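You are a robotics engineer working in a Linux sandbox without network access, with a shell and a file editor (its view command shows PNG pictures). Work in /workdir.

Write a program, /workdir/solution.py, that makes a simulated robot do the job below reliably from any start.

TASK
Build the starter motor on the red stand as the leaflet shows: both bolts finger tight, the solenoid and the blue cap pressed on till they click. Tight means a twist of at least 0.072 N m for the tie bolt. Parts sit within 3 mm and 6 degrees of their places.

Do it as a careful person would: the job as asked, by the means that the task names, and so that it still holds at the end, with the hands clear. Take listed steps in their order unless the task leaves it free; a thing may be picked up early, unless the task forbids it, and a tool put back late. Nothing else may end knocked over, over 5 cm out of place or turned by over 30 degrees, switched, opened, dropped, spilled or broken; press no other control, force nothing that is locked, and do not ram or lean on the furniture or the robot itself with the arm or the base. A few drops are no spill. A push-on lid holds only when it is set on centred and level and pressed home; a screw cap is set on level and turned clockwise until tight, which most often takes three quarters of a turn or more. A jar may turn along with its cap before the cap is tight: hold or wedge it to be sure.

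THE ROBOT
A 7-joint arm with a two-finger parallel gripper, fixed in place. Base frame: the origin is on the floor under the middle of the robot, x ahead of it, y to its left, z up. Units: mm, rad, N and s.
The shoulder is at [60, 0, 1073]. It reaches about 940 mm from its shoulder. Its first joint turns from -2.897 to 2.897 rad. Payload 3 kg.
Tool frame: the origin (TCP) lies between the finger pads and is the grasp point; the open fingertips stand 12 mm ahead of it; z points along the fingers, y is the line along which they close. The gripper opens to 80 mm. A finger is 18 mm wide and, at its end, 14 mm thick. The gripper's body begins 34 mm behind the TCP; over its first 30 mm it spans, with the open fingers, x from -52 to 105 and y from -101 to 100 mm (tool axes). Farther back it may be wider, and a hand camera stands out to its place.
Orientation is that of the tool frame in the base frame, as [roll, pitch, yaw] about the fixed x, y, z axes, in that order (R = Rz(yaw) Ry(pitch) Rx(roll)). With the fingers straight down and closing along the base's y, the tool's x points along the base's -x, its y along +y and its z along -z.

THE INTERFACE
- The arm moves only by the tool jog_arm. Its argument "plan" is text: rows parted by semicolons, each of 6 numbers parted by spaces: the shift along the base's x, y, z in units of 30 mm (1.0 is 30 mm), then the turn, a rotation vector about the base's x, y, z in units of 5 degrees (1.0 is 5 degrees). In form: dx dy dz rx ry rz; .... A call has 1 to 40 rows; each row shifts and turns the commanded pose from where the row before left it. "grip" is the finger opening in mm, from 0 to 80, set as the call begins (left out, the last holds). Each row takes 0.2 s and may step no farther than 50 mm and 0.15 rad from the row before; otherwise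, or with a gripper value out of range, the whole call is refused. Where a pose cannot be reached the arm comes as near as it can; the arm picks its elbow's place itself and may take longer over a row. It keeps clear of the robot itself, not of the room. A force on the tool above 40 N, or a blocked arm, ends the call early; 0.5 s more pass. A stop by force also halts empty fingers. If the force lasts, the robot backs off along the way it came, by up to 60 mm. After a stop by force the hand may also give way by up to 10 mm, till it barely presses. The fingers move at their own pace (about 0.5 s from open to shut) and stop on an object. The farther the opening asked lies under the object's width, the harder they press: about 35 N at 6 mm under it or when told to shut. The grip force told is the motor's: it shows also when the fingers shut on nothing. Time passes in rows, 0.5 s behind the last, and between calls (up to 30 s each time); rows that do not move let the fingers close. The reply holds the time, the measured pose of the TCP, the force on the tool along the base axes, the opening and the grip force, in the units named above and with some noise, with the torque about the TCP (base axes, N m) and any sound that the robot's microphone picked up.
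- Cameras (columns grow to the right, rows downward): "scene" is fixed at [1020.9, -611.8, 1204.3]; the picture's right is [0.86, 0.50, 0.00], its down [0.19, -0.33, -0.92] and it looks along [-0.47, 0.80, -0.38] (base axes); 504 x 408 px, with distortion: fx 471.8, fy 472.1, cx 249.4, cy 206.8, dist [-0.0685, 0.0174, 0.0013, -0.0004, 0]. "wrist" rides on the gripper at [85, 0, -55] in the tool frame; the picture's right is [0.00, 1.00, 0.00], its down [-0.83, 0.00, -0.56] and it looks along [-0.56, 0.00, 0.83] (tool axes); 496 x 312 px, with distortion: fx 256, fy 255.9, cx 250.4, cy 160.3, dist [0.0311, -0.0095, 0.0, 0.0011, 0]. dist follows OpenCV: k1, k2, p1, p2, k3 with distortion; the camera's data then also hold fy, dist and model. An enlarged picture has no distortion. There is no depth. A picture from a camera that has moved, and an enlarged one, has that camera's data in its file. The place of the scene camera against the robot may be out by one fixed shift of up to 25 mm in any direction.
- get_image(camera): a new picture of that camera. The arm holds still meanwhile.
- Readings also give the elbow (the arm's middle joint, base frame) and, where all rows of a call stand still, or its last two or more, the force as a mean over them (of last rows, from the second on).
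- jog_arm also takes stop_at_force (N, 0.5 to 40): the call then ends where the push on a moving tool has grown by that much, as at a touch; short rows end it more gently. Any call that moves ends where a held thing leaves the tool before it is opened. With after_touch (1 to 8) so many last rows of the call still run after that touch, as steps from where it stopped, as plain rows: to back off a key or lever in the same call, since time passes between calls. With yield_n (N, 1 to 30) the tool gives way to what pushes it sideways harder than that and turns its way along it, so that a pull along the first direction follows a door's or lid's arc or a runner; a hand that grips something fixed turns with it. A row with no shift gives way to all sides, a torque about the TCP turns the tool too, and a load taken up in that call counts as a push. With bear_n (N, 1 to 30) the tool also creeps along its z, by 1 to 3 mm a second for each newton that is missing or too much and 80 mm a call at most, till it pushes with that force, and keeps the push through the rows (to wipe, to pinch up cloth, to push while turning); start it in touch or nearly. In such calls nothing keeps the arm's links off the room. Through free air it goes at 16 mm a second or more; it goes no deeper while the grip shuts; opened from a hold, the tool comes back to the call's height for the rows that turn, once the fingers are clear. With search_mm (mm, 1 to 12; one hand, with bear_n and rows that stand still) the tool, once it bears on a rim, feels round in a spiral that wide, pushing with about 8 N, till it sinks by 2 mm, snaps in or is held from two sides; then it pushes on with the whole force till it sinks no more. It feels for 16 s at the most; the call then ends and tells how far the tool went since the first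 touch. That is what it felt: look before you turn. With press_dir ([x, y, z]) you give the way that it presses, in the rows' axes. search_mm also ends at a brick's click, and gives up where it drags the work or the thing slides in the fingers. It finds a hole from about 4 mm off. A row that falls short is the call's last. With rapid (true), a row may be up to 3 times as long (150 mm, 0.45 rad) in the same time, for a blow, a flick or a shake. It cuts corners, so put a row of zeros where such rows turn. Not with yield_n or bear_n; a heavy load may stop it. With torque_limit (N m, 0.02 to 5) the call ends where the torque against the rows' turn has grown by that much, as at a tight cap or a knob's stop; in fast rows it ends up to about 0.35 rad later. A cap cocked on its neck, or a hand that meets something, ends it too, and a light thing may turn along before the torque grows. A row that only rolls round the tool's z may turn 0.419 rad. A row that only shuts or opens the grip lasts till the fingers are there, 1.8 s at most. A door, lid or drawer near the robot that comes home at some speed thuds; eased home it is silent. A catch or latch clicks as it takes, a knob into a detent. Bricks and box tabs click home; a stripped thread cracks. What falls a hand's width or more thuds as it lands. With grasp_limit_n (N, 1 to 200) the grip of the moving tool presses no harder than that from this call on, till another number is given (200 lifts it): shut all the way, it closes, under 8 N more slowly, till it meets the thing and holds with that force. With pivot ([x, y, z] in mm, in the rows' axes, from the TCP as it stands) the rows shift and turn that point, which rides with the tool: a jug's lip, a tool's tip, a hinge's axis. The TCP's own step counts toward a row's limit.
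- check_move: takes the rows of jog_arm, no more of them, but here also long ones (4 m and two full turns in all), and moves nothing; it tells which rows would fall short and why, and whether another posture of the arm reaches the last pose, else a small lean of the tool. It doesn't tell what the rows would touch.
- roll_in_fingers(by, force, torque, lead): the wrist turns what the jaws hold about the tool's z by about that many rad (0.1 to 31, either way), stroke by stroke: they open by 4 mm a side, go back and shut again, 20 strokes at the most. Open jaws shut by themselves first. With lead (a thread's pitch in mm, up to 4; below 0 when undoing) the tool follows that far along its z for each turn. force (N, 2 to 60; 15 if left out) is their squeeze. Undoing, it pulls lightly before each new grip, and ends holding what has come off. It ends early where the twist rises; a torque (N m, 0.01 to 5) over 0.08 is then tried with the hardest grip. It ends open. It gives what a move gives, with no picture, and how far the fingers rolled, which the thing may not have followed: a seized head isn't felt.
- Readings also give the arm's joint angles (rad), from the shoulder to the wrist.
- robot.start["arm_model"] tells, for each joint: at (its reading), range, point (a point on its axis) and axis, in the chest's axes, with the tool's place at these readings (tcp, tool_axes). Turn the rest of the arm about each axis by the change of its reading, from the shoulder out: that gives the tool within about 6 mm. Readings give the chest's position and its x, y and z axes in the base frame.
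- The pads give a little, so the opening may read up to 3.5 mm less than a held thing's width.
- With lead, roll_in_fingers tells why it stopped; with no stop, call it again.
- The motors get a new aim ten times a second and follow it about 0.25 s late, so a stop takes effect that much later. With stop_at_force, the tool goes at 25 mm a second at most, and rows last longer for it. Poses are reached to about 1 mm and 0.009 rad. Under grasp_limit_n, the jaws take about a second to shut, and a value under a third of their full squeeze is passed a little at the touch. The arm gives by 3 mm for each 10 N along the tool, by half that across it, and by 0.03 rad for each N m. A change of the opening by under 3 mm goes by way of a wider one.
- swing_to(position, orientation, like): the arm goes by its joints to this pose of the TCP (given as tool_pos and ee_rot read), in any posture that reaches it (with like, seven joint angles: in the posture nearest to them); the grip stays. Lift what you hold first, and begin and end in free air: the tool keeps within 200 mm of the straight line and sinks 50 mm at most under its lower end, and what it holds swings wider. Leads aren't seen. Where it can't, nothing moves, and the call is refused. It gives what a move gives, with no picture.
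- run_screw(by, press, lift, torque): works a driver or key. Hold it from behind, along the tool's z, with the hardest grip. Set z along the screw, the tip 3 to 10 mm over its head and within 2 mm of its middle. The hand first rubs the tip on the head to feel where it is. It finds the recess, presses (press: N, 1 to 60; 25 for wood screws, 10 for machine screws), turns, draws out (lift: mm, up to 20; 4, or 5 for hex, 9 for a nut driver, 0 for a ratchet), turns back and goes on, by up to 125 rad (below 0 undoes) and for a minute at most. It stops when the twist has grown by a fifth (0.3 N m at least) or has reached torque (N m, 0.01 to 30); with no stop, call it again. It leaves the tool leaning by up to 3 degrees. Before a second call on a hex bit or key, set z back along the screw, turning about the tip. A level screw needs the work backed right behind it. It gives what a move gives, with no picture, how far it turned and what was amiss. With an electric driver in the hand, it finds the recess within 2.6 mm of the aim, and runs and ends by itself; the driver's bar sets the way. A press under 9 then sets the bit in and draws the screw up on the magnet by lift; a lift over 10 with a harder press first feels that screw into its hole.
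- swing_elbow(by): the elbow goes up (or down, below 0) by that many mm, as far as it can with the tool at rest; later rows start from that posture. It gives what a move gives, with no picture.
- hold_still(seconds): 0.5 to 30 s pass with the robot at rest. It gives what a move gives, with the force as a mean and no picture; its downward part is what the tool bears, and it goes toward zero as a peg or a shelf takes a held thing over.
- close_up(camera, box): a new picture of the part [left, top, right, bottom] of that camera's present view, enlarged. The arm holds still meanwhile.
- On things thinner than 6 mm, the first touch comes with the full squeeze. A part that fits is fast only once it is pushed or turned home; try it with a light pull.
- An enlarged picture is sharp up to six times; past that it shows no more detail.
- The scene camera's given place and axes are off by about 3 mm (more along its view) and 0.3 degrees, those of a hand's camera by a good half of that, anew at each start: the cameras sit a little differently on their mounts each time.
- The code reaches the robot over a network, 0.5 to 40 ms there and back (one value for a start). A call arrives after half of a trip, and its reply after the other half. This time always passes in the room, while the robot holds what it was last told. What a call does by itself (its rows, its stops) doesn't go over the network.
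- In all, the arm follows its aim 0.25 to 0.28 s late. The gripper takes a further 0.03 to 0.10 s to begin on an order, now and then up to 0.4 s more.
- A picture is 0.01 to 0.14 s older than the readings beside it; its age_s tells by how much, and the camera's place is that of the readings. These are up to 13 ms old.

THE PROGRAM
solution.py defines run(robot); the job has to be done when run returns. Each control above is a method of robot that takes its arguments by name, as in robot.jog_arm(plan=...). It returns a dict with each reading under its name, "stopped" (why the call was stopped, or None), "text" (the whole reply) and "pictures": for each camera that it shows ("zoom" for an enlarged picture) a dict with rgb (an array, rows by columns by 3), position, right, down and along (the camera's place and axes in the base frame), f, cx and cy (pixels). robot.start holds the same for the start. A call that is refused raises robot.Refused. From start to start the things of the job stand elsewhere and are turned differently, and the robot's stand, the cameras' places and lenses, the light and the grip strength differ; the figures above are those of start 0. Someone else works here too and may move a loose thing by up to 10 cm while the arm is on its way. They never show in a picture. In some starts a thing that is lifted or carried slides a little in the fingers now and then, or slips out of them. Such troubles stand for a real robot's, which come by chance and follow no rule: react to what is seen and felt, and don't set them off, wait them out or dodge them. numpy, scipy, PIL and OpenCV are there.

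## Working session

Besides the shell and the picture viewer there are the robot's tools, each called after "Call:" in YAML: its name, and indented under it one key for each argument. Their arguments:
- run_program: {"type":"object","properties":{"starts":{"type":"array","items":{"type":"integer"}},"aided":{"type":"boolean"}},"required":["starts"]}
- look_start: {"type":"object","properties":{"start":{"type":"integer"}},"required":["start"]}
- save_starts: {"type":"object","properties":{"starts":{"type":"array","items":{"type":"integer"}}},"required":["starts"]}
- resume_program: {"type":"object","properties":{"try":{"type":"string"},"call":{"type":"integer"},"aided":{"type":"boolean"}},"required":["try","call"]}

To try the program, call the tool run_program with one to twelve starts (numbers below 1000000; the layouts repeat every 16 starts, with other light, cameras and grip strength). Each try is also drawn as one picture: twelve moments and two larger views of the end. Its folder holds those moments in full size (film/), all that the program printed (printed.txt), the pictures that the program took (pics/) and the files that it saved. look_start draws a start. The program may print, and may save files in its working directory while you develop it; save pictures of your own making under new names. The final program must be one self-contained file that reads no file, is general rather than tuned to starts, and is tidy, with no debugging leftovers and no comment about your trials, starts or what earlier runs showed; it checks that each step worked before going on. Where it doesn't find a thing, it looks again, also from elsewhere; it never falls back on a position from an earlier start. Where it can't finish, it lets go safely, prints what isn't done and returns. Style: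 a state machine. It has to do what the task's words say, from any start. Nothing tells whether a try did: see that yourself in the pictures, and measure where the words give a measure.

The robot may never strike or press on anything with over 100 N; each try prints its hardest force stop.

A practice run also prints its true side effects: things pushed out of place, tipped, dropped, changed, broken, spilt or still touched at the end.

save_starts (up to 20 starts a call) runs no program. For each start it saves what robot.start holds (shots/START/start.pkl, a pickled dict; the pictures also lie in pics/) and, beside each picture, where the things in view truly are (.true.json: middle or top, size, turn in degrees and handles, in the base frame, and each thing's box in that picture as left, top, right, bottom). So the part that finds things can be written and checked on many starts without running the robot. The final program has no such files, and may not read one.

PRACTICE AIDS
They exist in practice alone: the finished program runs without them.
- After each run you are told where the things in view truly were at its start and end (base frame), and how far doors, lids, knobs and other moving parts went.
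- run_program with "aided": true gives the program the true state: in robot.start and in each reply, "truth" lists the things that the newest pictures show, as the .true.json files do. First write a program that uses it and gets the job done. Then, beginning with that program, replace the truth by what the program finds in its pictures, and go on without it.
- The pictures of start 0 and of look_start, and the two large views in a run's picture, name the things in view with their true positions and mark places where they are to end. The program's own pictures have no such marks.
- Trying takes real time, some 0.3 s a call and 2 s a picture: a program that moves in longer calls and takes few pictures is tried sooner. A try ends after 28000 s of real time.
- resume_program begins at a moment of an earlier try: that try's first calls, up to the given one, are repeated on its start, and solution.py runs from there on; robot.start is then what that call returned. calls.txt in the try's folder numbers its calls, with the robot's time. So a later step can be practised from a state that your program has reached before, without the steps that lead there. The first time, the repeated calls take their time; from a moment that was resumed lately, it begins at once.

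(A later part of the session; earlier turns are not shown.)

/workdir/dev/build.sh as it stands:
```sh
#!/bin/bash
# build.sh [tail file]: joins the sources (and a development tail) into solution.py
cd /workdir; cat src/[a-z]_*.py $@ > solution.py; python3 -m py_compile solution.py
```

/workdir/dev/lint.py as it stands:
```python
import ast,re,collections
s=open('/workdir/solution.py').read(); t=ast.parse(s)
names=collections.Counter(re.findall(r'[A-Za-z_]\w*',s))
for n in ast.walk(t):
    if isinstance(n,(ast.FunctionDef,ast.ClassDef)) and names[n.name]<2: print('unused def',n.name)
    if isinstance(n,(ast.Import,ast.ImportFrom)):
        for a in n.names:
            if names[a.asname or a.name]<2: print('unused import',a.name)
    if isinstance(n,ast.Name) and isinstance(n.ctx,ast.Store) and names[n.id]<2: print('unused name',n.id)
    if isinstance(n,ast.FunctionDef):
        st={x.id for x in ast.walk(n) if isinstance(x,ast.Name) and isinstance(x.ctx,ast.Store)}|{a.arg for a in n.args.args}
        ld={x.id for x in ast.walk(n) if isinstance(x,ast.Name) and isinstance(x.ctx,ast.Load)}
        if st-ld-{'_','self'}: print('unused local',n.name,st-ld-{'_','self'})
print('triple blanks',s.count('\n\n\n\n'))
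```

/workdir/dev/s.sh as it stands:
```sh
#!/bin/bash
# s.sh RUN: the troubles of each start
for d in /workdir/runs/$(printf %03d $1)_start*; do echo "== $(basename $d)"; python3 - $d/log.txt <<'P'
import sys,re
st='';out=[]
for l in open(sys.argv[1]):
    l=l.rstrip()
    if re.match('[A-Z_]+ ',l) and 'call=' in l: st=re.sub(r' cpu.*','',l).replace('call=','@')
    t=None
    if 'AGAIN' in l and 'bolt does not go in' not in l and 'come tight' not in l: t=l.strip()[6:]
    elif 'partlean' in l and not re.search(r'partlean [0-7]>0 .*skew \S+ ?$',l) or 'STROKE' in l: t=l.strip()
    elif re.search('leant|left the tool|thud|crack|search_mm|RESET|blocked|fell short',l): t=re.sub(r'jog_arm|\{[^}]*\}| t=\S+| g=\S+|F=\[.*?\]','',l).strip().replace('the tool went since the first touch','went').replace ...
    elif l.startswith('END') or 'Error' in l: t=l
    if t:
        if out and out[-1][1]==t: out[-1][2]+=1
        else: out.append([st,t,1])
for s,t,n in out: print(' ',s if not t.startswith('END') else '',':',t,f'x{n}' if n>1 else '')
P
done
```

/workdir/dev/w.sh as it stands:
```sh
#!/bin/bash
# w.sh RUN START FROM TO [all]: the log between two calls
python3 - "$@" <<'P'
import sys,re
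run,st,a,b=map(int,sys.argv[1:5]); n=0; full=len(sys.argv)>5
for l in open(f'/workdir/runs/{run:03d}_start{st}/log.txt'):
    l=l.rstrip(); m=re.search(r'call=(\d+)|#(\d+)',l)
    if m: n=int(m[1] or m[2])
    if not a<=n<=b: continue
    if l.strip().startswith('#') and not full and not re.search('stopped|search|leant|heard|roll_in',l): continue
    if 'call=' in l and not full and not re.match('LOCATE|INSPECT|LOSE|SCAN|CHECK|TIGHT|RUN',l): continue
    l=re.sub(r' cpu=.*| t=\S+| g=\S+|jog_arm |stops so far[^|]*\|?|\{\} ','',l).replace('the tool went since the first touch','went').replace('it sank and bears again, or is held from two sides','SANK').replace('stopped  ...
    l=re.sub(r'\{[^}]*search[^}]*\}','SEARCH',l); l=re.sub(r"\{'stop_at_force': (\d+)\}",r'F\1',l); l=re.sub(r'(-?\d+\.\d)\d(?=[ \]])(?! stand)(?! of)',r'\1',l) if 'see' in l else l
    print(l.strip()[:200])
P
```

View /workdir/tmp/m.png

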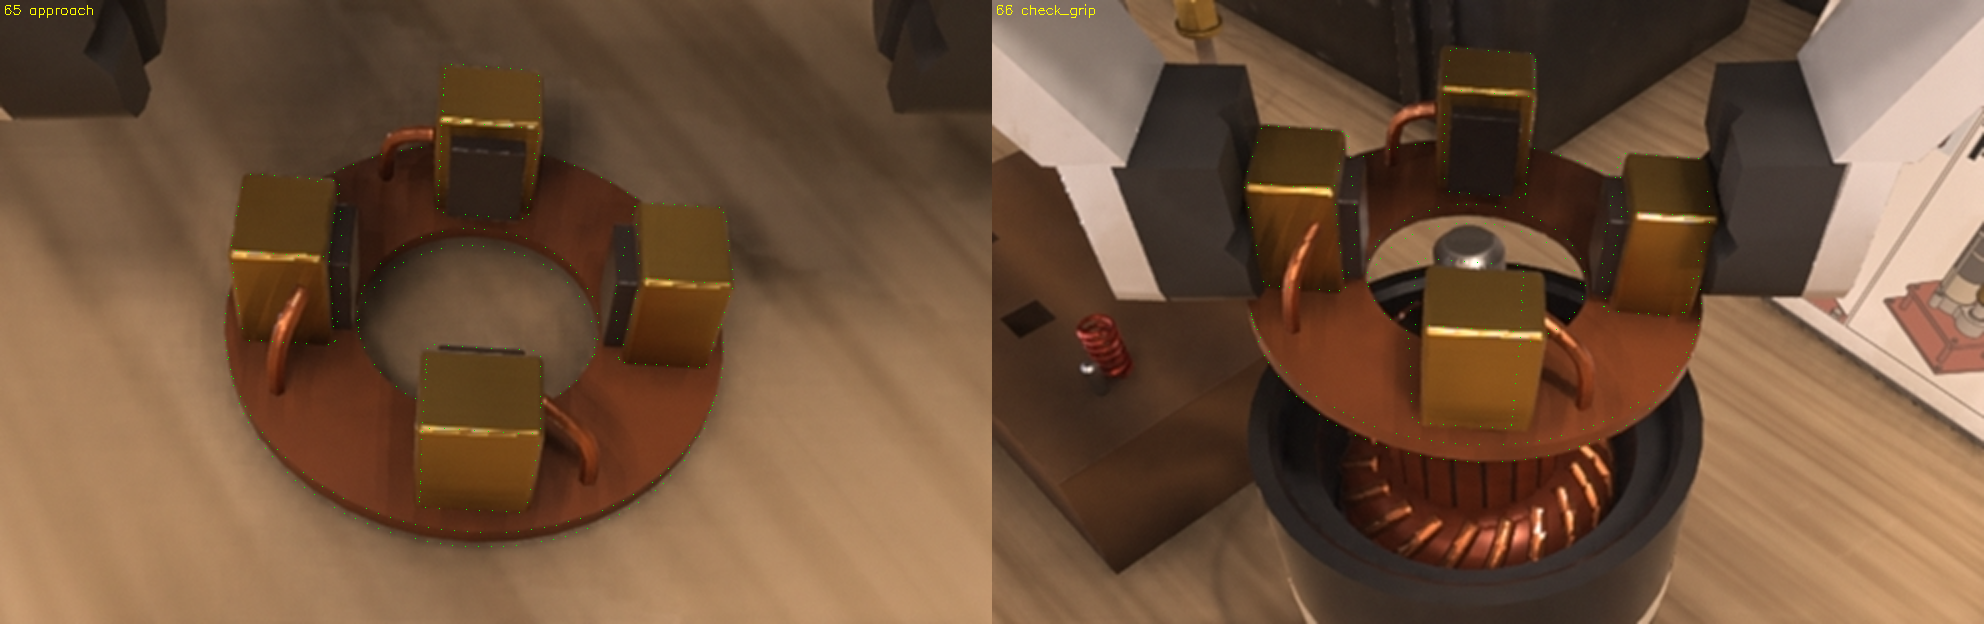

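```bash
cd /workdir/dev; ./build.sh; python3 lint.py; ./build.sh dev/t_log.py
```

```text
unused local edges {'eye'}
triple blanks 0
```

Call:
run_program:
  starts: [140,146,150,151,152,153,154,155,156,157]

```text
start 140: the program ran to its end; ended at 1520 s after 571 calls; force stops 0; side effects: none; picture: runs/041_start140/film.png
truly, at the start (base frame, mm): pinion drive middle [482.0, 272.0, 770.0], turned 5.0 degrees; planet carrier middle [486.0, 76.0, 772.0], turned -154.0 degrees; planet gear middle [772.0, 150.0, 746.0], turned 122.0 degrees; planet gear middle [570.0, 64.0, 746.0], turned 105.0 degrees; ring gear middle [458.0, -107.0, 762.0], turned -117.0 degrees; bearing disc middle [685.0, -266.0, 746.0], turned 154.0 degrees; rewound armature middle [694.0, 220.0, 822.0], turned -90.0 degrees; field yoke middle [687.0, -361.0, 774.0], turned -171.0 degrees; brush ring middle [717.0, -450.0, 748.0], turned 152.0 degrees; rear bracket middle [530.0, -244.0, 754.0], turned -168.0 degrees; solenoid core middle [526.0, -370.0, 768.0], turned -138.0 degrees; return spring middle [658.0, 156.0, 802.0], turned -83.0 degrees; tie bolt middle [696.0, 164.0, 818.0], turned -90.0 degrees; tie bolt middle [696.0, 116.0, 818.0], turned -90.0 degrees; solenoid can middle [759.0, -82.0, 781.0], turned 84.0 degrees; dust cap middle [714.0, -160.0, 747.0], turned -21.0 degrees
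truly, at the end (base frame, mm): ring gear middle [630.0, -65.0, 834.0], turned -147.0 degrees; field yoke middle [631.0, -65.0, 886.0], turned -142.0 degrees; rear bracket middle [630.0, -65.0, 934.0], turned -89.0 degrees; tie bolt middle [593.0, -65.0, 875.0], turned -157.0 degrees; tie bolt middle [667.0, -65.0, 875.0], turned -162.0 degrees; solenoid can middle [630.0, -121.0, 853.0], turned -90.0 degrees; dust cap middle [630.0, -65.0, 946.0], turned 54.0 degrees; leaflet middle [913.0, -156.0, 873.0], turned -89.0 degrees
The starter motor is built.

start 146: the program ran to its end; ended at 2883 s after 1068 calls; force stops 1, the hardest at 40 N; side effects: none; picture: runs/041_start146/film.png
truly, at the start (base frame, mm): pinion drive middle [318.0, 823.0, 770.0], turned 123.0 degrees; planet carrier middle [321.0, 536.0, 772.0], turned -86.0 degrees; planet gear middle [183.0, 550.0, 746.0], turned -83.0 degrees; planet gear middle [421.0, 622.0, 746.0], turned 137.0 degrees; ring gear middle [745.0, 205.0, 762.0], turned -45.0 degrees; bearing disc middle [559.0, 244.0, 746.0], turned -137.0 degrees; rewound armature middle [300.0, 752.0, 822.0], turned -45.0 degrees; field yoke middle [501.0, 653.0, 774.0], turned 109.0 degrees; brush ring middle [722.0, 481.0, 748.0], turned -54.0 degrees; rear bracket middle [594.0, 328.0, 754.0], turned -133.0 degrees; solenoid core middle [562.0, 558.0, 768.0], turned -165.0 degrees; return spring middle [339.0, 654.0, 802.0], turned -41.0 degrees; tie bolt middle [340.0, 714.0, 818.0], turned -45.0 degrees; tie bolt middle [374.0, 680.0, 818.0], turned -45.0 degrees; solenoid can middle [686.0, 270.0, 781.0], turned -129.0 degrees; dust cap middle [641.0, 493.0, 747.0], turned 20.0 degrees
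truly, at the end (base frame, mm): ring gear middle [456.0, 505.0, 834.0], turned 28.0 degrees; field yoke middle [456.0, 505.0, 886.0], turned 16.0 degrees; rear bracket middle [455.0, 506.0, 934.0], turned -45.0 degrees; tie bolt middle [430.0, 479.0, 875.0], turned -32.0 degrees; tie bolt middle [482.0, 532.0, 875.0], turned -42.0 degrees; solenoid can middle [496.0, 466.0, 853.0], turned -45.0 degrees; dust cap middle [455.0, 506.0, 945.0], turned 33.0 degrees; leaflet middle [725.0, 715.0, 873.0], turned -43.0 degrees
The starter motor is built.

start 150: the program ran to its end; ended at 1710 s after 640 calls; force stops 0; side effects: none; picture: runs/041_start150/film.png
truly, at the start (base frame, mm): pinion drive middle [629.0, 257.0, 770.0], turned 146.0 degrees; planet carrier middle [651.0, -198.0, 772.0], turned -148.0 degrees; planet gear middle [569.0, 251.0, 746.0], turned -93.0 degrees; planet gear middle [553.0, -158.0, 746.0], turned 93.0 degrees; planet gear middle [834.0, -20.0, 746.0], turned -6.0 degrees; ring gear middle [511.0, -398.0, 762.0], turned 23.0 degrees; bearing disc middle [696.0, -530.0, 746.0], turned 164.0 degrees; rewound armature middle [744.0, 220.0, 822.0], turned -90.0 degrees; field yoke middle [766.0, -228.0, 774.0], turned 38.0 degrees; brush ring middle [706.0, -362.0, 748.0], turned -149.0 degrees; rear bracket middle [823.0, -437.0, 754.0], turned 166.0 degrees; solenoid core middle [559.0, -217.0, 768.0], turned 17.0 degrees; return spring middle [705.0, 120.0, 802.0], turned -82.0 degrees; tie bolt middle [746.0, 164.0, 818.0], turned -90.0 degrees; tie bolt middle [746.0, 116.0, 818.0], turned -90.0 degrees; solenoid can middle [610.0, -522.0, 781.0], turned 53.0 degrees
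truly, at the end (base frame, mm): ring gear middle [680.0, -65.0, 834.0], turned 98.0 degrees; field yoke middle [681.0, -65.0, 886.0], turned 98.0 degrees; rear bracket middle [680.0, -65.0, 934.0], turned -90.0 degrees; tie bolt middle [717.0, -65.0, 875.0], turned -114.0 degrees; tie bolt middle [643.0, -65.0, 875.0], turned -39.0 degrees; solenoid can middle [680.0, -121.0, 853.0], turned 90.0 degrees; dust cap middle [680.0, -65.0, 945.0], turned -90.0 degrees; leaflet middle [981.0, -106.0, 873.0], turned -83.0 degrees
The starter motor is built.

start 151: the program ran to its end; ended at 1505 s after 600 calls; force stops 0; side effects: none; picture: runs/041_start151/film.png
truly, at the start (base frame, mm): pinion drive middle [182.0, 517.0, 770.0], turned -2.0 degrees; planet carrier middle [413.0, 752.0, 772.0], turned 170.0 degrees; planet gear middle [168.0, 611.0, 746.0], turned 85.0 degrees; planet gear middle [556.0, 629.0, 746.0], turned 163.0 degrees; planet gear middle [337.0, 599.0, 746.0], turned -46.0 degrees; ring gear middle [537.0, 334.0, 762.0], turned 3.0 degrees; bearing disc middle [649.0, 256.0, 746.0], turned -95.0 degrees; rewound armature middle [264.0, 788.0, 822.0], turned -45.0 degrees; field yoke middle [398.0, 409.0, 774.0], turned 38.0 degrees; brush ring middle [288.0, 555.0, 748.0], turned -137.0 degrees; rear bracket middle [604.0, 151.0, 754.0], turned -119.0 degrees; solenoid core middle [793.0, 238.0, 768.0], turned 65.0 degrees; return spring middle [293.0, 716.0, 802.0], turned -40.0 degrees; tie bolt middle [305.0, 750.0, 818.0], turned -45.0 degrees; tie bolt middle [339.0, 716.0, 818.0], turned -45.0 degrees; solenoid can middle [677.0, 438.0, 781.0], turned -170.0 degrees
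truly, at the end (base frame, mm): ring gear middle [420.0, 541.0, 834.0], turned 63.0 degrees; field yoke middle [420.0, 541.0, 886.0], turned 37.0 degrees; rear bracket middle [420.0, 542.0, 934.0], turned -45.0 degrees; tie bolt middle [395.0, 515.0, 875.0], turned -23.0 degrees; tie bolt middle [447.0, 567.0, 875.0], turned -55.0 degrees; solenoid can middle [460.0, 501.0, 853.0], turned -45.0 degrees; dust cap middle [420.0, 542.0, 946.0], turned -133.0 degrees; leaflet middle [643.0, 742.0, 873.0], turned -45.0 degrees
The starter motor is built.

start 152: the program ran to its end; ended at 1565 s after 598 calls; force stops 0; side effects: none; picture: runs/041_start152/film.png
truly, at the start (base frame, mm): pinion drive middle [142.0, 587.0, 770.0], turned -55.0 degrees; planet carrier middle [191.0, 519.0, 772.0], turned -180.0 degrees; planet gear middle [27.0, 607.0, 746.0], turned 88.0 degrees; planet gear middle [159.0, 779.0, 746.0], turned 6.0 degrees; planet gear middle [80.0, 610.0, 746.0], turned 119.0 degrees; ring gear middle [264.0, 429.0, 762.0], turned -102.0 degrees; bearing disc middle [532.0, 404.0, 746.0], turned 50.0 degrees; rewound armature middle [229.0, 752.0, 822.0], turned -45.0 degrees; field yoke middle [640.0, 422.0, 774.0], turned 35.0 degrees; brush ring middle [612.0, 192.0, 748.0], turned -175.0 degrees; rear bracket middle [480.0, 593.0, 754.0], turned -179.0 degrees; solenoid core middle [534.0, 225.0, 768.0], turned 92.0 degrees; return spring middle [255.0, 681.0, 802.0], turned -53.0 degrees; tie bolt middle [270.0, 714.0, 818.0], turned -45.0 degrees; tie bolt middle [303.0, 680.0, 818.0], turned -45.0 degrees; solenoid can middle [697.0, 319.0, 781.0], turned 108.0 degrees
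truly, at the end (base frame, mm): ring gear middle [385.0, 505.0, 834.0], turned -72.0 degrees; field yoke middle [385.0, 505.0, 886.0], turned 49.0 degrees; rear bracket middle [385.0, 505.0, 934.0], turned -45.0 degrees; tie bolt middle [359.0, 479.0, 875.0], turned -40.0 degrees; tie bolt middle [412.0, 532.0, 875.0], turned -94.0 degrees; solenoid can middle [425.0, 466.0, 853.0], turned 135.0 degrees; dust cap middle [385.0, 505.0, 946.0], turned -167.0 degrees; leaflet middle [625.0, 716.0, 873.0], turned -48.0 degrees
The starter motor is built.

start 153: the program ran to its end; ended at 1708 s after 642 calls; force stops 0; side effects: none; picture: runs/041_start153/film.png
truly, at the start (base frame, mm): pinion drive middle [334.0, 663.0, 770.0], turned 30.0 degrees; planet carrier middle [150.0, 523.0, 772.0], turned 136.0 degrees; planet gear middle [332.0, 440.0, 746.0], turned 142.0 degrees; planet gear middle [68.0, 709.0, 746.0], turned -57.0 degrees; planet gear middle [475.0, 657.0, 746.0], turned 54.0 degrees; ring gear middle [578.0, 362.0, 762.0], turned 66.0 degrees; bearing disc middle [325.0, 269.0, 746.0], turned 6.0 degrees; rewound armature middle [194.0, 788.0, 822.0], turned -45.0 degrees; field yoke middle [699.0, 147.0, 774.0], turned -178.0 degrees; brush ring middle [576.0, 507.0, 748.0], turned -156.0 degrees; rear bracket middle [216.0, 454.0, 754.0], turned 97.0 degrees; solenoid core middle [496.0, 151.0, 768.0], turned 29.0 degrees; return spring middle [222.0, 676.0, 802.0], turned -70.0 degrees; tie bolt middle [234.0, 750.0, 818.0], turned -45.0 degrees; tie bolt middle [268.0, 716.0, 818.0], turned -45.0 degrees; solenoid can middle [419.0, 395.0, 781.0], turned 49.0 degrees
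truly, at the end (base frame, mm): ring gear middle [350.0, 541.0, 834.0], turned 125.0 degrees; field yoke middle [350.0, 541.0, 886.0], turned -143.0 degrees; rear bracket middle [351.0, 541.0, 934.0], turned 135.0 degrees; tie bolt middle [324.0, 515.0, 875.0], turned -14.0 degrees; tie bolt middle [376.0, 567.0, 875.0], turned -47.0 degrees; solenoid can middle [390.0, 501.0, 853.0], turned -45.0 degrees; dust cap middle [351.0, 541.0, 945.0], turned 15.0 degrees; leaflet middle [602.0, 736.0, 873.0], turned -47.0 degrees
The starter motor is built.

start 154: the program ran to its end; ended at 1739 s after 642 calls; force stops 0; side effects: none; picture: runs/041_start154/film.png
truly, at the start (base frame, mm): pinion drive middle [348.0, 301.0, 770.0], turned -41.0 degrees; planet carrier middle [502.0, 611.0, 772.0], turned -169.0 degrees; planet gear middle [252.0, 460.0, 746.0], turned 68.0 degrees; planet gear middle [406.0, 682.0, 746.0], turned 161.0 degrees; planet gear middle [255.0, 539.0, 746.0], turned 22.0 degrees; ring gear middle [702.0, 55.0, 762.0], turned -136.0 degrees; bearing disc middle [481.0, 219.0, 746.0], turned 175.0 degrees; rewound armature middle [300.0, 682.0, 822.0], turned -45.0 degrees; field yoke middle [645.0, 336.0, 774.0], turned 138.0 degrees; brush ring middle [638.0, 191.0, 748.0], turned -103.0 degrees; rear bracket middle [586.0, 481.0, 754.0], turned -6.0 degrees; solenoid core middle [599.0, 96.0, 768.0], turned 12.0 degrees; return spring middle [345.0, 594.0, 802.0], turned -39.0 degrees; tie bolt middle [340.0, 643.0, 818.0], turned -45.0 degrees; tie bolt middle [374.0, 610.0, 818.0], turned -45.0 degrees; solenoid can middle [797.0, 312.0, 781.0], turned -91.0 degrees
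truly, at the end (base frame, mm): ring gear middle [456.0, 435.0, 834.0], turned -46.0 degrees; field yoke middle [456.0, 435.0, 886.0], turned 123.0 degrees; rear bracket middle [456.0, 434.0, 934.0], turned 135.0 degrees; tie bolt middle [430.0, 409.0, 875.0], turned -34.0 degrees; tie bolt middle [482.0, 461.0, 875.0], turned -62.0 degrees; solenoid can middle [496.0, 395.0, 853.0], turned -46.0 degrees; dust cap middle [456.0, 435.0, 946.0], turned -16.0 degrees; leaflet middle [701.0, 628.0, 873.0], turned -48.0 degrees
The starter motor is built.

start 155: the program ran to its end; ended at 1482 s after 575 calls; force stops 0; side effects: none; picture: runs/041_start155/film.png
truly, at the start (base frame, mm): pinion drive middle [56.0, 635.0, 770.0], turned 44.0 degrees; planet carrier middle [422.0, 609.0, 772.0], turned 130.0 degrees; planet gear middle [-8.0, 761.0, 746.0], turned -7.0 degrees; planet gear middle [287.0, 292.0, 746.0], turned -179.0 degrees; ring gear middle [388.0, 176.0, 762.0], turned -83.0 degrees; bearing disc middle [184.0, 415.0, 746.0], turned 96.0 degrees; rewound armature middle [158.0, 752.0, 822.0], turned -45.0 degrees; field yoke middle [249.0, 581.0, 774.0], turned 91.0 degrees; brush ring middle [572.0, 161.0, 748.0], turned 169.0 degrees; rear bracket middle [418.0, 340.0, 754.0], turned -119.0 degrees; solenoid core middle [652.0, 297.0, 768.0], turned -6.0 degrees; return spring middle [188.0, 650.0, 802.0], turned -33.0 degrees; tie bolt middle [199.0, 714.0, 818.0], turned -45.0 degrees; tie bolt middle [233.0, 680.0, 818.0], turned -45.0 degrees; solenoid can middle [475.0, 514.0, 781.0], turned 104.0 degrees; dust cap middle [462.0, 251.0, 747.0], turned -66.0 degrees
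truly, at the end (base frame, mm): ring gear middle [314.0, 505.0, 834.0], turned -8.0 degrees; field yoke middle [315.0, 505.0, 886.0], turned 91.0 degrees; rear bracket middle [315.0, 505.0, 934.0], turned 135.0 degrees; tie bolt middle [288.0, 479.0, 875.0], turned -32.0 degrees; tie bolt middle [341.0, 532.0, 875.0], turned -38.0 degrees; solenoid can middle [354.0, 466.0, 853.0], turned 135.0 degrees; dust cap middle [315.0, 505.0, 946.0], turned -21.0 degrees; leaflet middle [566.0, 684.0, 873.0], turned -47.0 degrees
The starter motor is built.

start 156: the program ran to its end; ended at 1699 s after 622 calls; force stops 0; side effects: none; picture: runs/041_start156/film.png
truly, at the start (base frame, mm): pinion drive middle [481.0, 272.0, 770.0], turned 5.0 degrees; planet carrier middle [486.0, 76.0, 772.0], turned -154.0 degrees; planet gear middle [772.0, 150.0, 746.0], turned 122.0 degrees; planet gear middle [570.0, 64.0, 746.0], turned 105.0 degrees; ring gear middle [458.0, -107.0, 762.0], turned -117.0 degrees; bearing disc middle [685.0, -266.0, 746.0], turned 154.0 degrees; rewound armature middle [694.0, 220.0, 822.0], turned -90.0 degrees; field yoke middle [687.0, -361.0, 774.0], turned -171.0 degrees; brush ring middle [718.0, -449.0, 748.0], turned 152.0 degrees; rear bracket middle [530.0, -244.0, 754.0], turned -168.0 degrees; solenoid core middle [526.0, -370.0, 768.0], turned -138.0 degrees; return spring middle [658.0, 157.0, 802.0], turned -83.0 degrees; tie bolt middle [696.0, 165.0, 818.0], turned -90.0 degrees; tie bolt middle [696.0, 117.0, 818.0], turned -90.0 degrees; solenoid can middle [759.0, -82.0, 781.0], turned 84.0 degrees; dust cap middle [715.0, -159.0, 747.0], turned -21.0 degrees
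truly, at the end (base frame, mm): ring gear middle [630.0, -65.0, 834.0], turned -147.0 degrees; field yoke middle [630.0, -65.0, 886.0], turned -141.0 degrees; rear bracket middle [630.0, -65.0, 934.0], turned -91.0 degrees; tie bolt middle [593.0, -65.0, 875.0], turned -146.0 degrees; tie bolt middle [667.0, -65.0, 875.0], turned -176.0 degrees; solenoid can middle [630.0, -121.0, 853.0], turned -92.0 degrees; dust cap middle [630.0, -65.0, 945.0], turned 54.0 degrees; leaflet middle [913.0, -156.0, 873.0], turned -89.0 degrees
The starter motor is built.

start 157: the program ran to its end; ended at 1681 s after 626 calls; force stops 0; side effects: none; picture: runs/041_start157/film.png
truly, at the start (base frame, mm): pinion drive middle [541.0, 453.0, 770.0], turned -157.0 degrees; planet carrier middle [488.0, 325.0, 778.0], turned 92.0 degrees; planet gear middle [311.0, 755.0, 746.0], turned 70.0 degrees; planet gear middle [171.0, 437.0, 746.0], turned -108.0 degrees; planet gear middle [420.0, 245.0, 746.0], turned -174.0 degrees; ring gear middle [239.0, 378.0, 762.0], turned 77.0 degrees; bearing disc middle [542.0, 118.0, 746.0], turned 57.0 degrees; rewound armature middle [264.0, 646.0, 822.0], turned -45.0 degrees; field yoke middle [389.0, 525.0, 774.0], turned -65.0 degrees; brush ring middle [782.0, 135.0, 748.0], turned 149.0 degrees; rear bracket middle [637.0, 233.0, 754.0], turned -116.0 degrees; solenoid core middle [497.0, 231.0, 768.0], turned 156.0 degrees; return spring middle [297.0, 532.0, 802.0], turned -61.0 degrees; tie bolt middle [305.0, 608.0, 818.0], turned -45.0 degrees; tie bolt middle [339.0, 574.0, 818.0], turned -45.0 degrees; solenoid can middle [766.0, 254.0, 781.0], turned 64.0 degrees
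truly, at the end (base frame, mm): ring gear middle [421.0, 399.0, 834.0], turned 31.0 degrees; field yoke middle [421.0, 400.0, 886.0], turned -21.0 degrees; rear bracket middle [421.0, 399.0, 934.0], turned -45.0 degrees; tie bolt middle [395.0, 373.0, 875.0], turned -89.0 degrees; tie bolt middle [447.0, 426.0, 875.0], turned -45.0 degrees; solenoid can middle [460.0, 360.0, 853.0], turned 135.0 degrees; dust cap middle [421.0, 399.0, 945.0], turned -63.0 degrees; leaflet middle [719.0, 554.0, 873.0], turned -50.0 degrees
The starter motor is built.
```

```bash
cd /workdir/dev; ./s.sh 41 | cut -c1-160
```

```text
== 041_start140
  APPROACH ring gear @198 : solenoid can cost 27.1 tilt 0 lean 0>0 partlean 0>0 w44 z49 open 58.0 skew 0,0 PARK 
   : END left=0 call=571 cpu=170 real=1417 
== 041_start146
  CARRY planet carrier @107 : #108  20  p=[374.9, 555.7, 869.3]  w=0.1 stopped in row 11: the held thing left the tool; RESET 
  LOSE planet carrier @108 : the part was lost 
  APPROACH planet carrier @132 : planet carrier cost 26.8 tilt 50 lean 21>50 partlean 71>0 w42 z58 open 56.0 skew 0,0 
  CARRY planet gear @214 : #215  40  p=[213.6, 715.9, 862.0]  w=0.1 heard: thud | stopped in row 20: the held thing left the tool; RESET 
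  LOSE planet gear @215 : the part was lost 
  CHOOSE planet gear @311 : parts are missing 
  BACK_OFF planet gear @377 : the part could not be gripped 
  LOSE planet gear @381 : the part was lost 
  CARRY brush ring @605 : #606  28  p=[607.4, 408.4, 796.5]  w=0.0 stopped in row 11: the held thing left the tool; RESET 
  LOSE brush ring @606 : the part was lost 
  CARRY rear bracket @657 : #658  27  p=[446.5, 357.2, 864.2]  w=0.0 stopped in row 15: the held thing left the tool; RESET 
  LOSE rear bracket @658 : the part was lost 
  CARRY return spring @894 : #895  36  p=[351.9, 635.0, 927.4]  w=0.0 heard: thud | stopped in row 14: the held thing left the tool; RESET 
  LOSE return spring @895 : the part was lost 
  CARRY blue cap @965 : #966  35  p=[520.1, 315.6, 765.9]  w=25.2 stops so far: 1, the hardest at 40 N | stopped in row 17: the force on the tool passed its lim
  DRAW_BACK blue cap @966 : the arm met something on its way 
  CARRY blue cap @968 : #969  37  p=[457.9, 506.8, 990.6]  w=0.0 heard: thud, thud | stops so far: 1, the hardest at 40 N | stopped in row 37: the held thing le
  LOSE blue cap @969 : the part was lost 
  APPROACH blue cap @1016 : blue cap cost 66.6 tilt 90 lean 0>0 partlean 90>90 w26 z8 open 52 skew 0,0 PARK 
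  LOSE blue cap @1032 : the part was lost 
  APPROACH blue cap @1042 : blue cap cost 37.7 tilt 70 lean 23>70 partlean 90>0 w27 z18 open 41.0 skew 0,0 
   : END left=0 call=1068 cpu=473 real=2387 
== 041_start150
  CARRY tie bolt @327 : #328  28  p=[739.0, -62.7, 1098.4]  w=0.0 heard: thud | stopped in row 28: the held thing left the tool; RESET 
  LOSE tie bolt @328 : the part was lost 
  APPROACH tie bolt @395 : tie bolt cost 62.8 tilt 70 lean 19>19 partlean 89>89 w5 z73 open 19.0 skew 0,0 PARK 
  LOSE tie bolt @413 : the part was lost 
  APPROACH tie bolt @423 : tie bolt cost 49.0 tilt 90 lean 1>1 partlean 89>89 w5 z69 open 19.0 skew 0,0 PARK 
  LOSE tie bolt @440 : the part was lost 
  APPROACH tie bolt @450 : tie bolt cost 38.3 tilt 80 lean 8>80 partlean 88>0 w10 z149 open 24.0 skew 0,0 
   : END left=0 call=640 cpu=244 real=1781 
== 041_start151
   : END left=0 call=600 cpu=161 real=1522 
== 041_start152
  APPROACH bearing disc @217 : the part was not where it had been seen 
  LOSE bearing disc @224 : the part was lost 
   : END left=0 call=598 cpu=191 real=1457 
== 041_start153
  CARRY field yoke @270 : #271  40  p=[522.7, 415.6, 820.1]  w=0.0 stopped in row 22: the held thing left the tool; RESET 
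  LOSE field yoke @271 : the part was lost 
  CARRY brush ring @323 : #324  27  p=[508.0, 550.9, 822.6]  w=0.1 stopped in row 13: the held thing left the tool; RESET 
  LOSE brush ring @324 : the part was lost 
  INSPECT solenoid can @587 : the part does not sit right 
   : END left=0 call=642 cpu=234 real=1691 
== 041_start154
  APPROACH planet carrier @107 : the part was not where it had been seen 
  LOSE planet carrier @112 : the part was lost 
  APPROACH planet carrier @124 : planet carrier cost 44.7 tilt 140 lean 40>45 partlean 180>95 w12 z8 open 26.0 skew 0,0 PARK 
  LOSE planet carrier @142 : the part was lost 
  APPROACH planet carrier @152 : planet carrier cost 15.6 tilt 50 lean 23>50 partlean 72>0 w42 z52 open 56.0 skew 0,0 
   : END left=0 call=642 cpu=251 real=1749 
== 041_start155
   : END left=0 call=575 cpu=162 real=1601 
== 041_start156
  APPROACH ring gear @195 : solenoid can cost 27.0 tilt 0 lean 0>0 partlean 0>0 w44 z49 open 58.0 skew 0,0 PARK 
  INSERT solenoid can @553 : #560  4  p=[632.7, -107.0, 873.7]  w=39.4 went: [2.9, 1.0, -46.7] | stopped in row 4: SANK; RESET 
  INSPECT solenoid can @562 : the part does not sit right 
   : END left=0 call=622 cpu=183 real=1670 
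== 041_start157
  BACK_OFF planet gear @148 : the part could not be gripped 
  LOSE planet gear @153 : the part was lost 
  CARRY planet gear @212 : #213  40  p=[441.5, 552.9, 873.4]  w=0.1 heard: thud | stopped in row 26: the held thing left the tool; RESET 
  LOSE planet gear @213 : the part was lost 
   : END left=0 call=626 cpu=219 real=1690 
```

```bash
cd /workdir/dev; ./w.sh 41 146 215 420 | grep -v "^SCAN" | cut -c1-150 | head -60; echo; ./w.sh 41 146 955 970 | cut -c1-200; echo;  ./w.sh 41 156 538 566 | cut -c1-150
```

```text
#215 40 t=471.7 p=[213.6, 715.9, 862.0] F=[-1.3, -0.8, 1.1] w=0.1 heard: thud | row 20: the held thing left the tool; RESET
LOSE planet gear call=215
best 34 1.50 stand[12.38 -7.15 103.50 0.00 0.00 -135.00] lean 0 of 1.50/0
AGAIN the part was lost
leads [(3.39, [-330, 5, 5], 0), (1.5, [12, -7, 109], 0), (1.5, [-414, 79, 6], 0), (0.33, [-100, -75, 5], 0), (0.3, [-315, -30, 65], 0)]
best 34 3.39 stand[-330.00 5.00 -1.00 -0.00 -0.00 45.01] lean 0 of 1.50/0 1.50/0
best 36 0.47 stand[-327.22 3.06 0.15 -0.08 2.75 -15.19] lean 3 of 0.16/86 0.14/87 0.11/99 0.00/0
best 38 0.26 stand[-327.18 0.72 5.80 0.82 0.01 -83.16] lean 1 of 0.20/89 0.18/93 0.15/85 0.00/0
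best 38 1.50 stand[12.38 -7.15 103.50 0.00 0.00 -135.00] lean 0 of 1.50/0
best 40 0.00 stand[12.38 -7.15 109.50 -0.00 -0.00 45.01] lean 0 of 0.00/66 0.00/97 0.00/99 0.00/86
best 40 1.50 stand[-414.46 79.50 0.01 0.00 -0.00 38.66] lean 0 of
best 42 0.00 stand[-414.46 79.50 6.01 -0.00 -0.00 45.01] lean 0 of -0.08/72 -0.09/108 -0.09/107 -0.11/46
leads [(3.39, [-330, 5, 5], 0), (1.5, [12, -7, 109], 0), (1.5, [-414, 79, 6], 0), (1.34, [-330, 10, 5], 0), (0.33, [-100, -75, 5], 0)]
leads [(3.39, [-330, 5, 5], 0), (1.5, [12, -7, 109], 0), (1.5, [-414, 79, 6], 0), (1.34, [-330, 10, 5], 0), (0.37, [-10, 35, 85], 0)]
leads [(3.39, [-330, 5, 5], 0), (1.5, [12, -7, 109], 0), (1.5, [-414, 79, 6], 0), (1.34, [-330, 10, 5], 0), (0.37, [-10, 35, 85], 0)]
leads [(3.39, [-330, 5, 5], 0), (1.5, [12, -7, 109], 0), (1.5, [-414, 79, 6], 0), (1.34, [-330, 10, 5], 0), (0.37, [-10, 35, 85], 0)]
leads [(3.39, [-330, 5, 5], 0), (1.5, [12, -7, 109], 0), (1.5, [-414, 79, 6], 0), (1.34, [-330, 10, 5], 0), (0.37, [-10, 35, 85], 0)]
leads [(3.39, [-330, 5, 5], 0), (1.5, [12, -7, 109], 0), (1.5, [-414, 79, 6], 0), (1.34, [-330, 10, 5], 0), (0.37, [-10, 35, 85], 0)]
leads [(3.39, [-330, 5, 5], 0), (1.5, [12, -7, 109], 0), (1.5, [-414, 79, 6], 0), (1.34, [-330, 10, 5], 0), (0.37, [-10, 35, 85], 0)]
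leads [(3.39, [-330, 5, 5], 0), (1.5, [12, -7, 109], 0), (1.5, [-414, 79, 6], 0), (1.34, [-330, 10, 5], 0), (0.37, [-10, 35, 85], 0)]
AGAIN parts are missing
found 13 []
LOCATE planet gear call=367
see [43] 0.72 stand[-326.6 2.9 -0.0 -0.0 -0.0 6.8]
planet gear cost 43.5 tilt 40 lean 40>40 partlean 0>0 w18.5 z23 open 80 skew 0,24
AGAIN the part could not be gripped
LOCATE planet gear call=379
see [44] 0.08 stand[-326.1 -5.2 0.0 -0.0 -0.0 28.0]
LOSE planet gear call=381
best 44 99.00 stand[-326.63 2.91 0.01 -0.00 -0.00 6.96] lean 0 of 1.50/0
AGAIN the part was lost
best 44 99.00 stand[-326.63 2.91 0.01 -0.00 -0.00 6.96] lean 0 of 1.50/0
best 46 0.53 stand[-328.93 -23.22 -0.59 -0.34 1.28 125.85] lean 1 of 0.18/82 0.13/87 0.03/76 0.00/0
best 48 0.35 stand[-329.28 -22.40 0.07 0.78 3.20 -53.99] lean 3 of 0.26/24 0.08/24 0.07/93 0.00/0
best 48 1.50 stand[12.38 -7.15 103.50 0.00 0.00 -60.00] lean 0 of
best 50 0.11 stand[-5.25 -8.00 118.21 -80.92 -34.19 42.30] lean 82 of 0.08/86 0.00/76 0.00/0 -0.00/72
leads [(99.0, [-327, 3, 6], 0), (3.7, [-330, -20, 5], 0), (1.5, [12, -7, 109], 0), (0.32, [-100, -75, 5], 0), (0.22, [-220, 0, 55], 0)]
best 50 3.70 stand[-330.00 -20.00 -1.00 -0.00 -0.00 45.01] lean 0 of
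best 52 0.49 stand[-328.97 -23.03 -0.17 -0.22 -0.41 -32.26] lean 0 of 0.48/2 0.20/12 0.18/25 0.00/0
best 54 0.30 stand[-328.99 -22.10 -0.37 2.19 3.35 -54.15] lean 4 of 0.22/25 0.14/95 0.11/33 0.00/0
leads [(99.0, [-327, 3, 6], 0), (3.7, [-330, -20, 5], 0), (1.5, [12, -7, 109], 0), (0.73, [-325, -30, 25], 0), (0.38, [0, 40, 75], 0)]

see [152] 0.80 stand[139.6 121.5 0.0 0.0 0.0 -0.0]
blue cap cost 11.6 tilt 20 lean 20>20 partlean 0>0 w27 z16 open 41.0 skew 0,0
see [153] 0.78 stand[139.6 121.5 -0.1 0.0 0.0 -0.0]
#966 35 t=2584.4 p=[520.1, 315.6, 765.9] F=[-0.5, 0.5, 0.3] w=25.2  row 17: the force on the tool passed its limit at 40 N (the readings are from after the stop); RESET
AGAIN the arm met something on its way
see [154] 0.38 stand[179.2 -88.1 38.3 0.0 -2.3 -35.2] grip[3.5 0.6 11.2 -0.0 -0.2 0.0]
see [154] 0.75 stand[182.2 -89.9 39.3 -0.0 0.3 -35.3] grip[7.3 0.3 9.1 -0.1 -2.8 0.0]
see [154] 0.77 stand[183.0 -90.6 39.8 -0.2 0.2 -35.3] grip[8.1 0.4 8.3 -0.2 -2.8 0.1]
see [154] 0.60 stand[180.3 -88.1 38.0 0.2 4.3 -35.2] grip[6.3 0.0 10.8 0.1 -6.9 -0.0]
see [154] 0.64 stand[182.4 -90.1 39.4 -0.0 3.9 -35.3] grip[8.6 0.3 8.7 -0.0 -6.5 0.0]
see [154] 0.75 stand[182.2 -89.9 39.3 -0.0 0.3 -35.3] grip[7.3 0.3 9.1 -0.1 -2.8 0.0]
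#969 37 t=2597.5 p=[457.9, 506.8, 990.6] F=[0.6, -0.4, -0.7] w=0.0 heard: thud, thud |  row 37: the held thing left the tool; RESET
LOSE blue cap call=969

see [99, 100] 0.65 stand[56.0 0.1 98.3 0.0 -0.1 -17.8]
LOCATE solenoid can call=539
see [101] 0.76 stand[-131.5 -110.1 0.0 0.0 0.0 170.1]
solenoid can cost 14.0 tilt 40 lean 40>40 partlean 0>0 w44 z52 open 58.0 skew 0,0
see [102] 0.74 stand[-131.8 -110.1 -0.0 0.0 0.0 170.0]
CHECK_GRIP solenoid can call=552
see [103] 0.10 stand[56.4 0.2 117.2 0.1 -0.1 0.2] grip[-6.8 -0.0 6.4 0.0 0.1 -0.1]
see [103] 0.37 stand[33.9 0.3 121.6 0.2 32.8 0.1] grip[-14.1 0.0 6.7 -0.0 33.1 -0.0]
see [103] 0.37 stand[38.8 0.0 124.4 0.1 27.2 0.1] grip[-11.0 -0.1 2.0 0.0 27.5 0.0]
see [103] 0.41 stand[36.1 0.1 119.8 0.1 30.8 0.1] grip[-15.2 -0.0 6.9 0.1 31.1 0.0]
see [103] 0.38 stand[32.3 0.2 120.0 0.2 34.8 0.1] grip[-15.7 -0.0 8.8 -0.0 35.0 -0.0]
see [103] 0.41 stand[36.1 0.1 119.8 0.1 30.8 0.1] grip[-15.2 -0.0 6.9 0.1 31.1 0.0]
#557 25 F8 p=[630.2, -106.9, 920.6] F=[-0.2, 0.3, -2.2] w=40.7 row 9: TOUCH
#560 4 SEARCH p=[632.7, -107.0, 873.7] F=[0.0, -0.6, -1.5] w=39.4 went: [2.9, 1.0, -46.7] | row 4: SANK; RESET
INSPECT solenoid can call=562
see [104, 105] 0.75 stand[56.0 0.6 71.3 -0.0 0.1 -12.6]
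AGAIN the part does not sit right
LOCATE solenoid can call=566
```

```bash
cd /workdir; ls; ls dev src tmp | head -100; wc -l src/*; cat dev/build.sh
```

```text
__pycache__
dev
pics
runs
shots
solution.py
src
start0
tmp
dev:
base.py
benches.pkl
benches2.pkl
build.sh
cal.py
cal6.pkl
cal6_0.99.pkl
cal6_1.0.pkl
cal6_1.01.pkl
cal6b.pkl
cal8_0.pkl
cal8_12.pkl
cal8_13.pkl
cal8_2.pkl
cal8_3.pkl
cal8_4.pkl
cal8_6.pkl
cal8_7.pkl
dims.py
ds.py
e1.py
e2.py
e3.py
e4.py
e5.py
e6.py
e7.py
e8.py
ex.py
exlib.py
f1.py
f2.py
h1.py
h2.py
k2.py
k3.py
k4.py
kin.py
l.sh
l1.py
lib.py
lint.py
m1.py
maps.py
mkb.py
mkb2.py
mkb3.py
mkex.py
mkin.py
mksv.py
mo.py
mont.py
p1.py
p2.py
p3.py
p4.py
p5.py
p6.py
p7.py
p8.py
proto.py
q.py
q1.py
q2.py
q3.py
rect.py
resume.py
rp.py
s.sh
sheet.py
show.py
snap.py
sub.py
sv.py
t1.py
t2.py
t3.py
t_collect.py
t_drop.py
t_log.py
t_settle.py
t_stand.py
t_survey.py
t_x.py
tp.py
v.py
vv.py
w.sh
world.py

src:
a_geometry.py
b_parts.py
c_vision.py
d_arm.py
e_bench.py
f_plan.py
g_job.py

   266 src/a_geometry.py
   249 src/b_parts.py
   487 src/c_vision.py
   218 src/d_arm.py
   271 src/e_bench.py
   381 src/f_plan.py
   659 src/g_job.py
  2531 total
#!/bin/bash
# build.sh [tail file]: joins the sources (and a development tail) into solution.py
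cd /workdir; cat src/[a-z]_*.py $@ > solution.py; python3 -m py_compile solution.py
```

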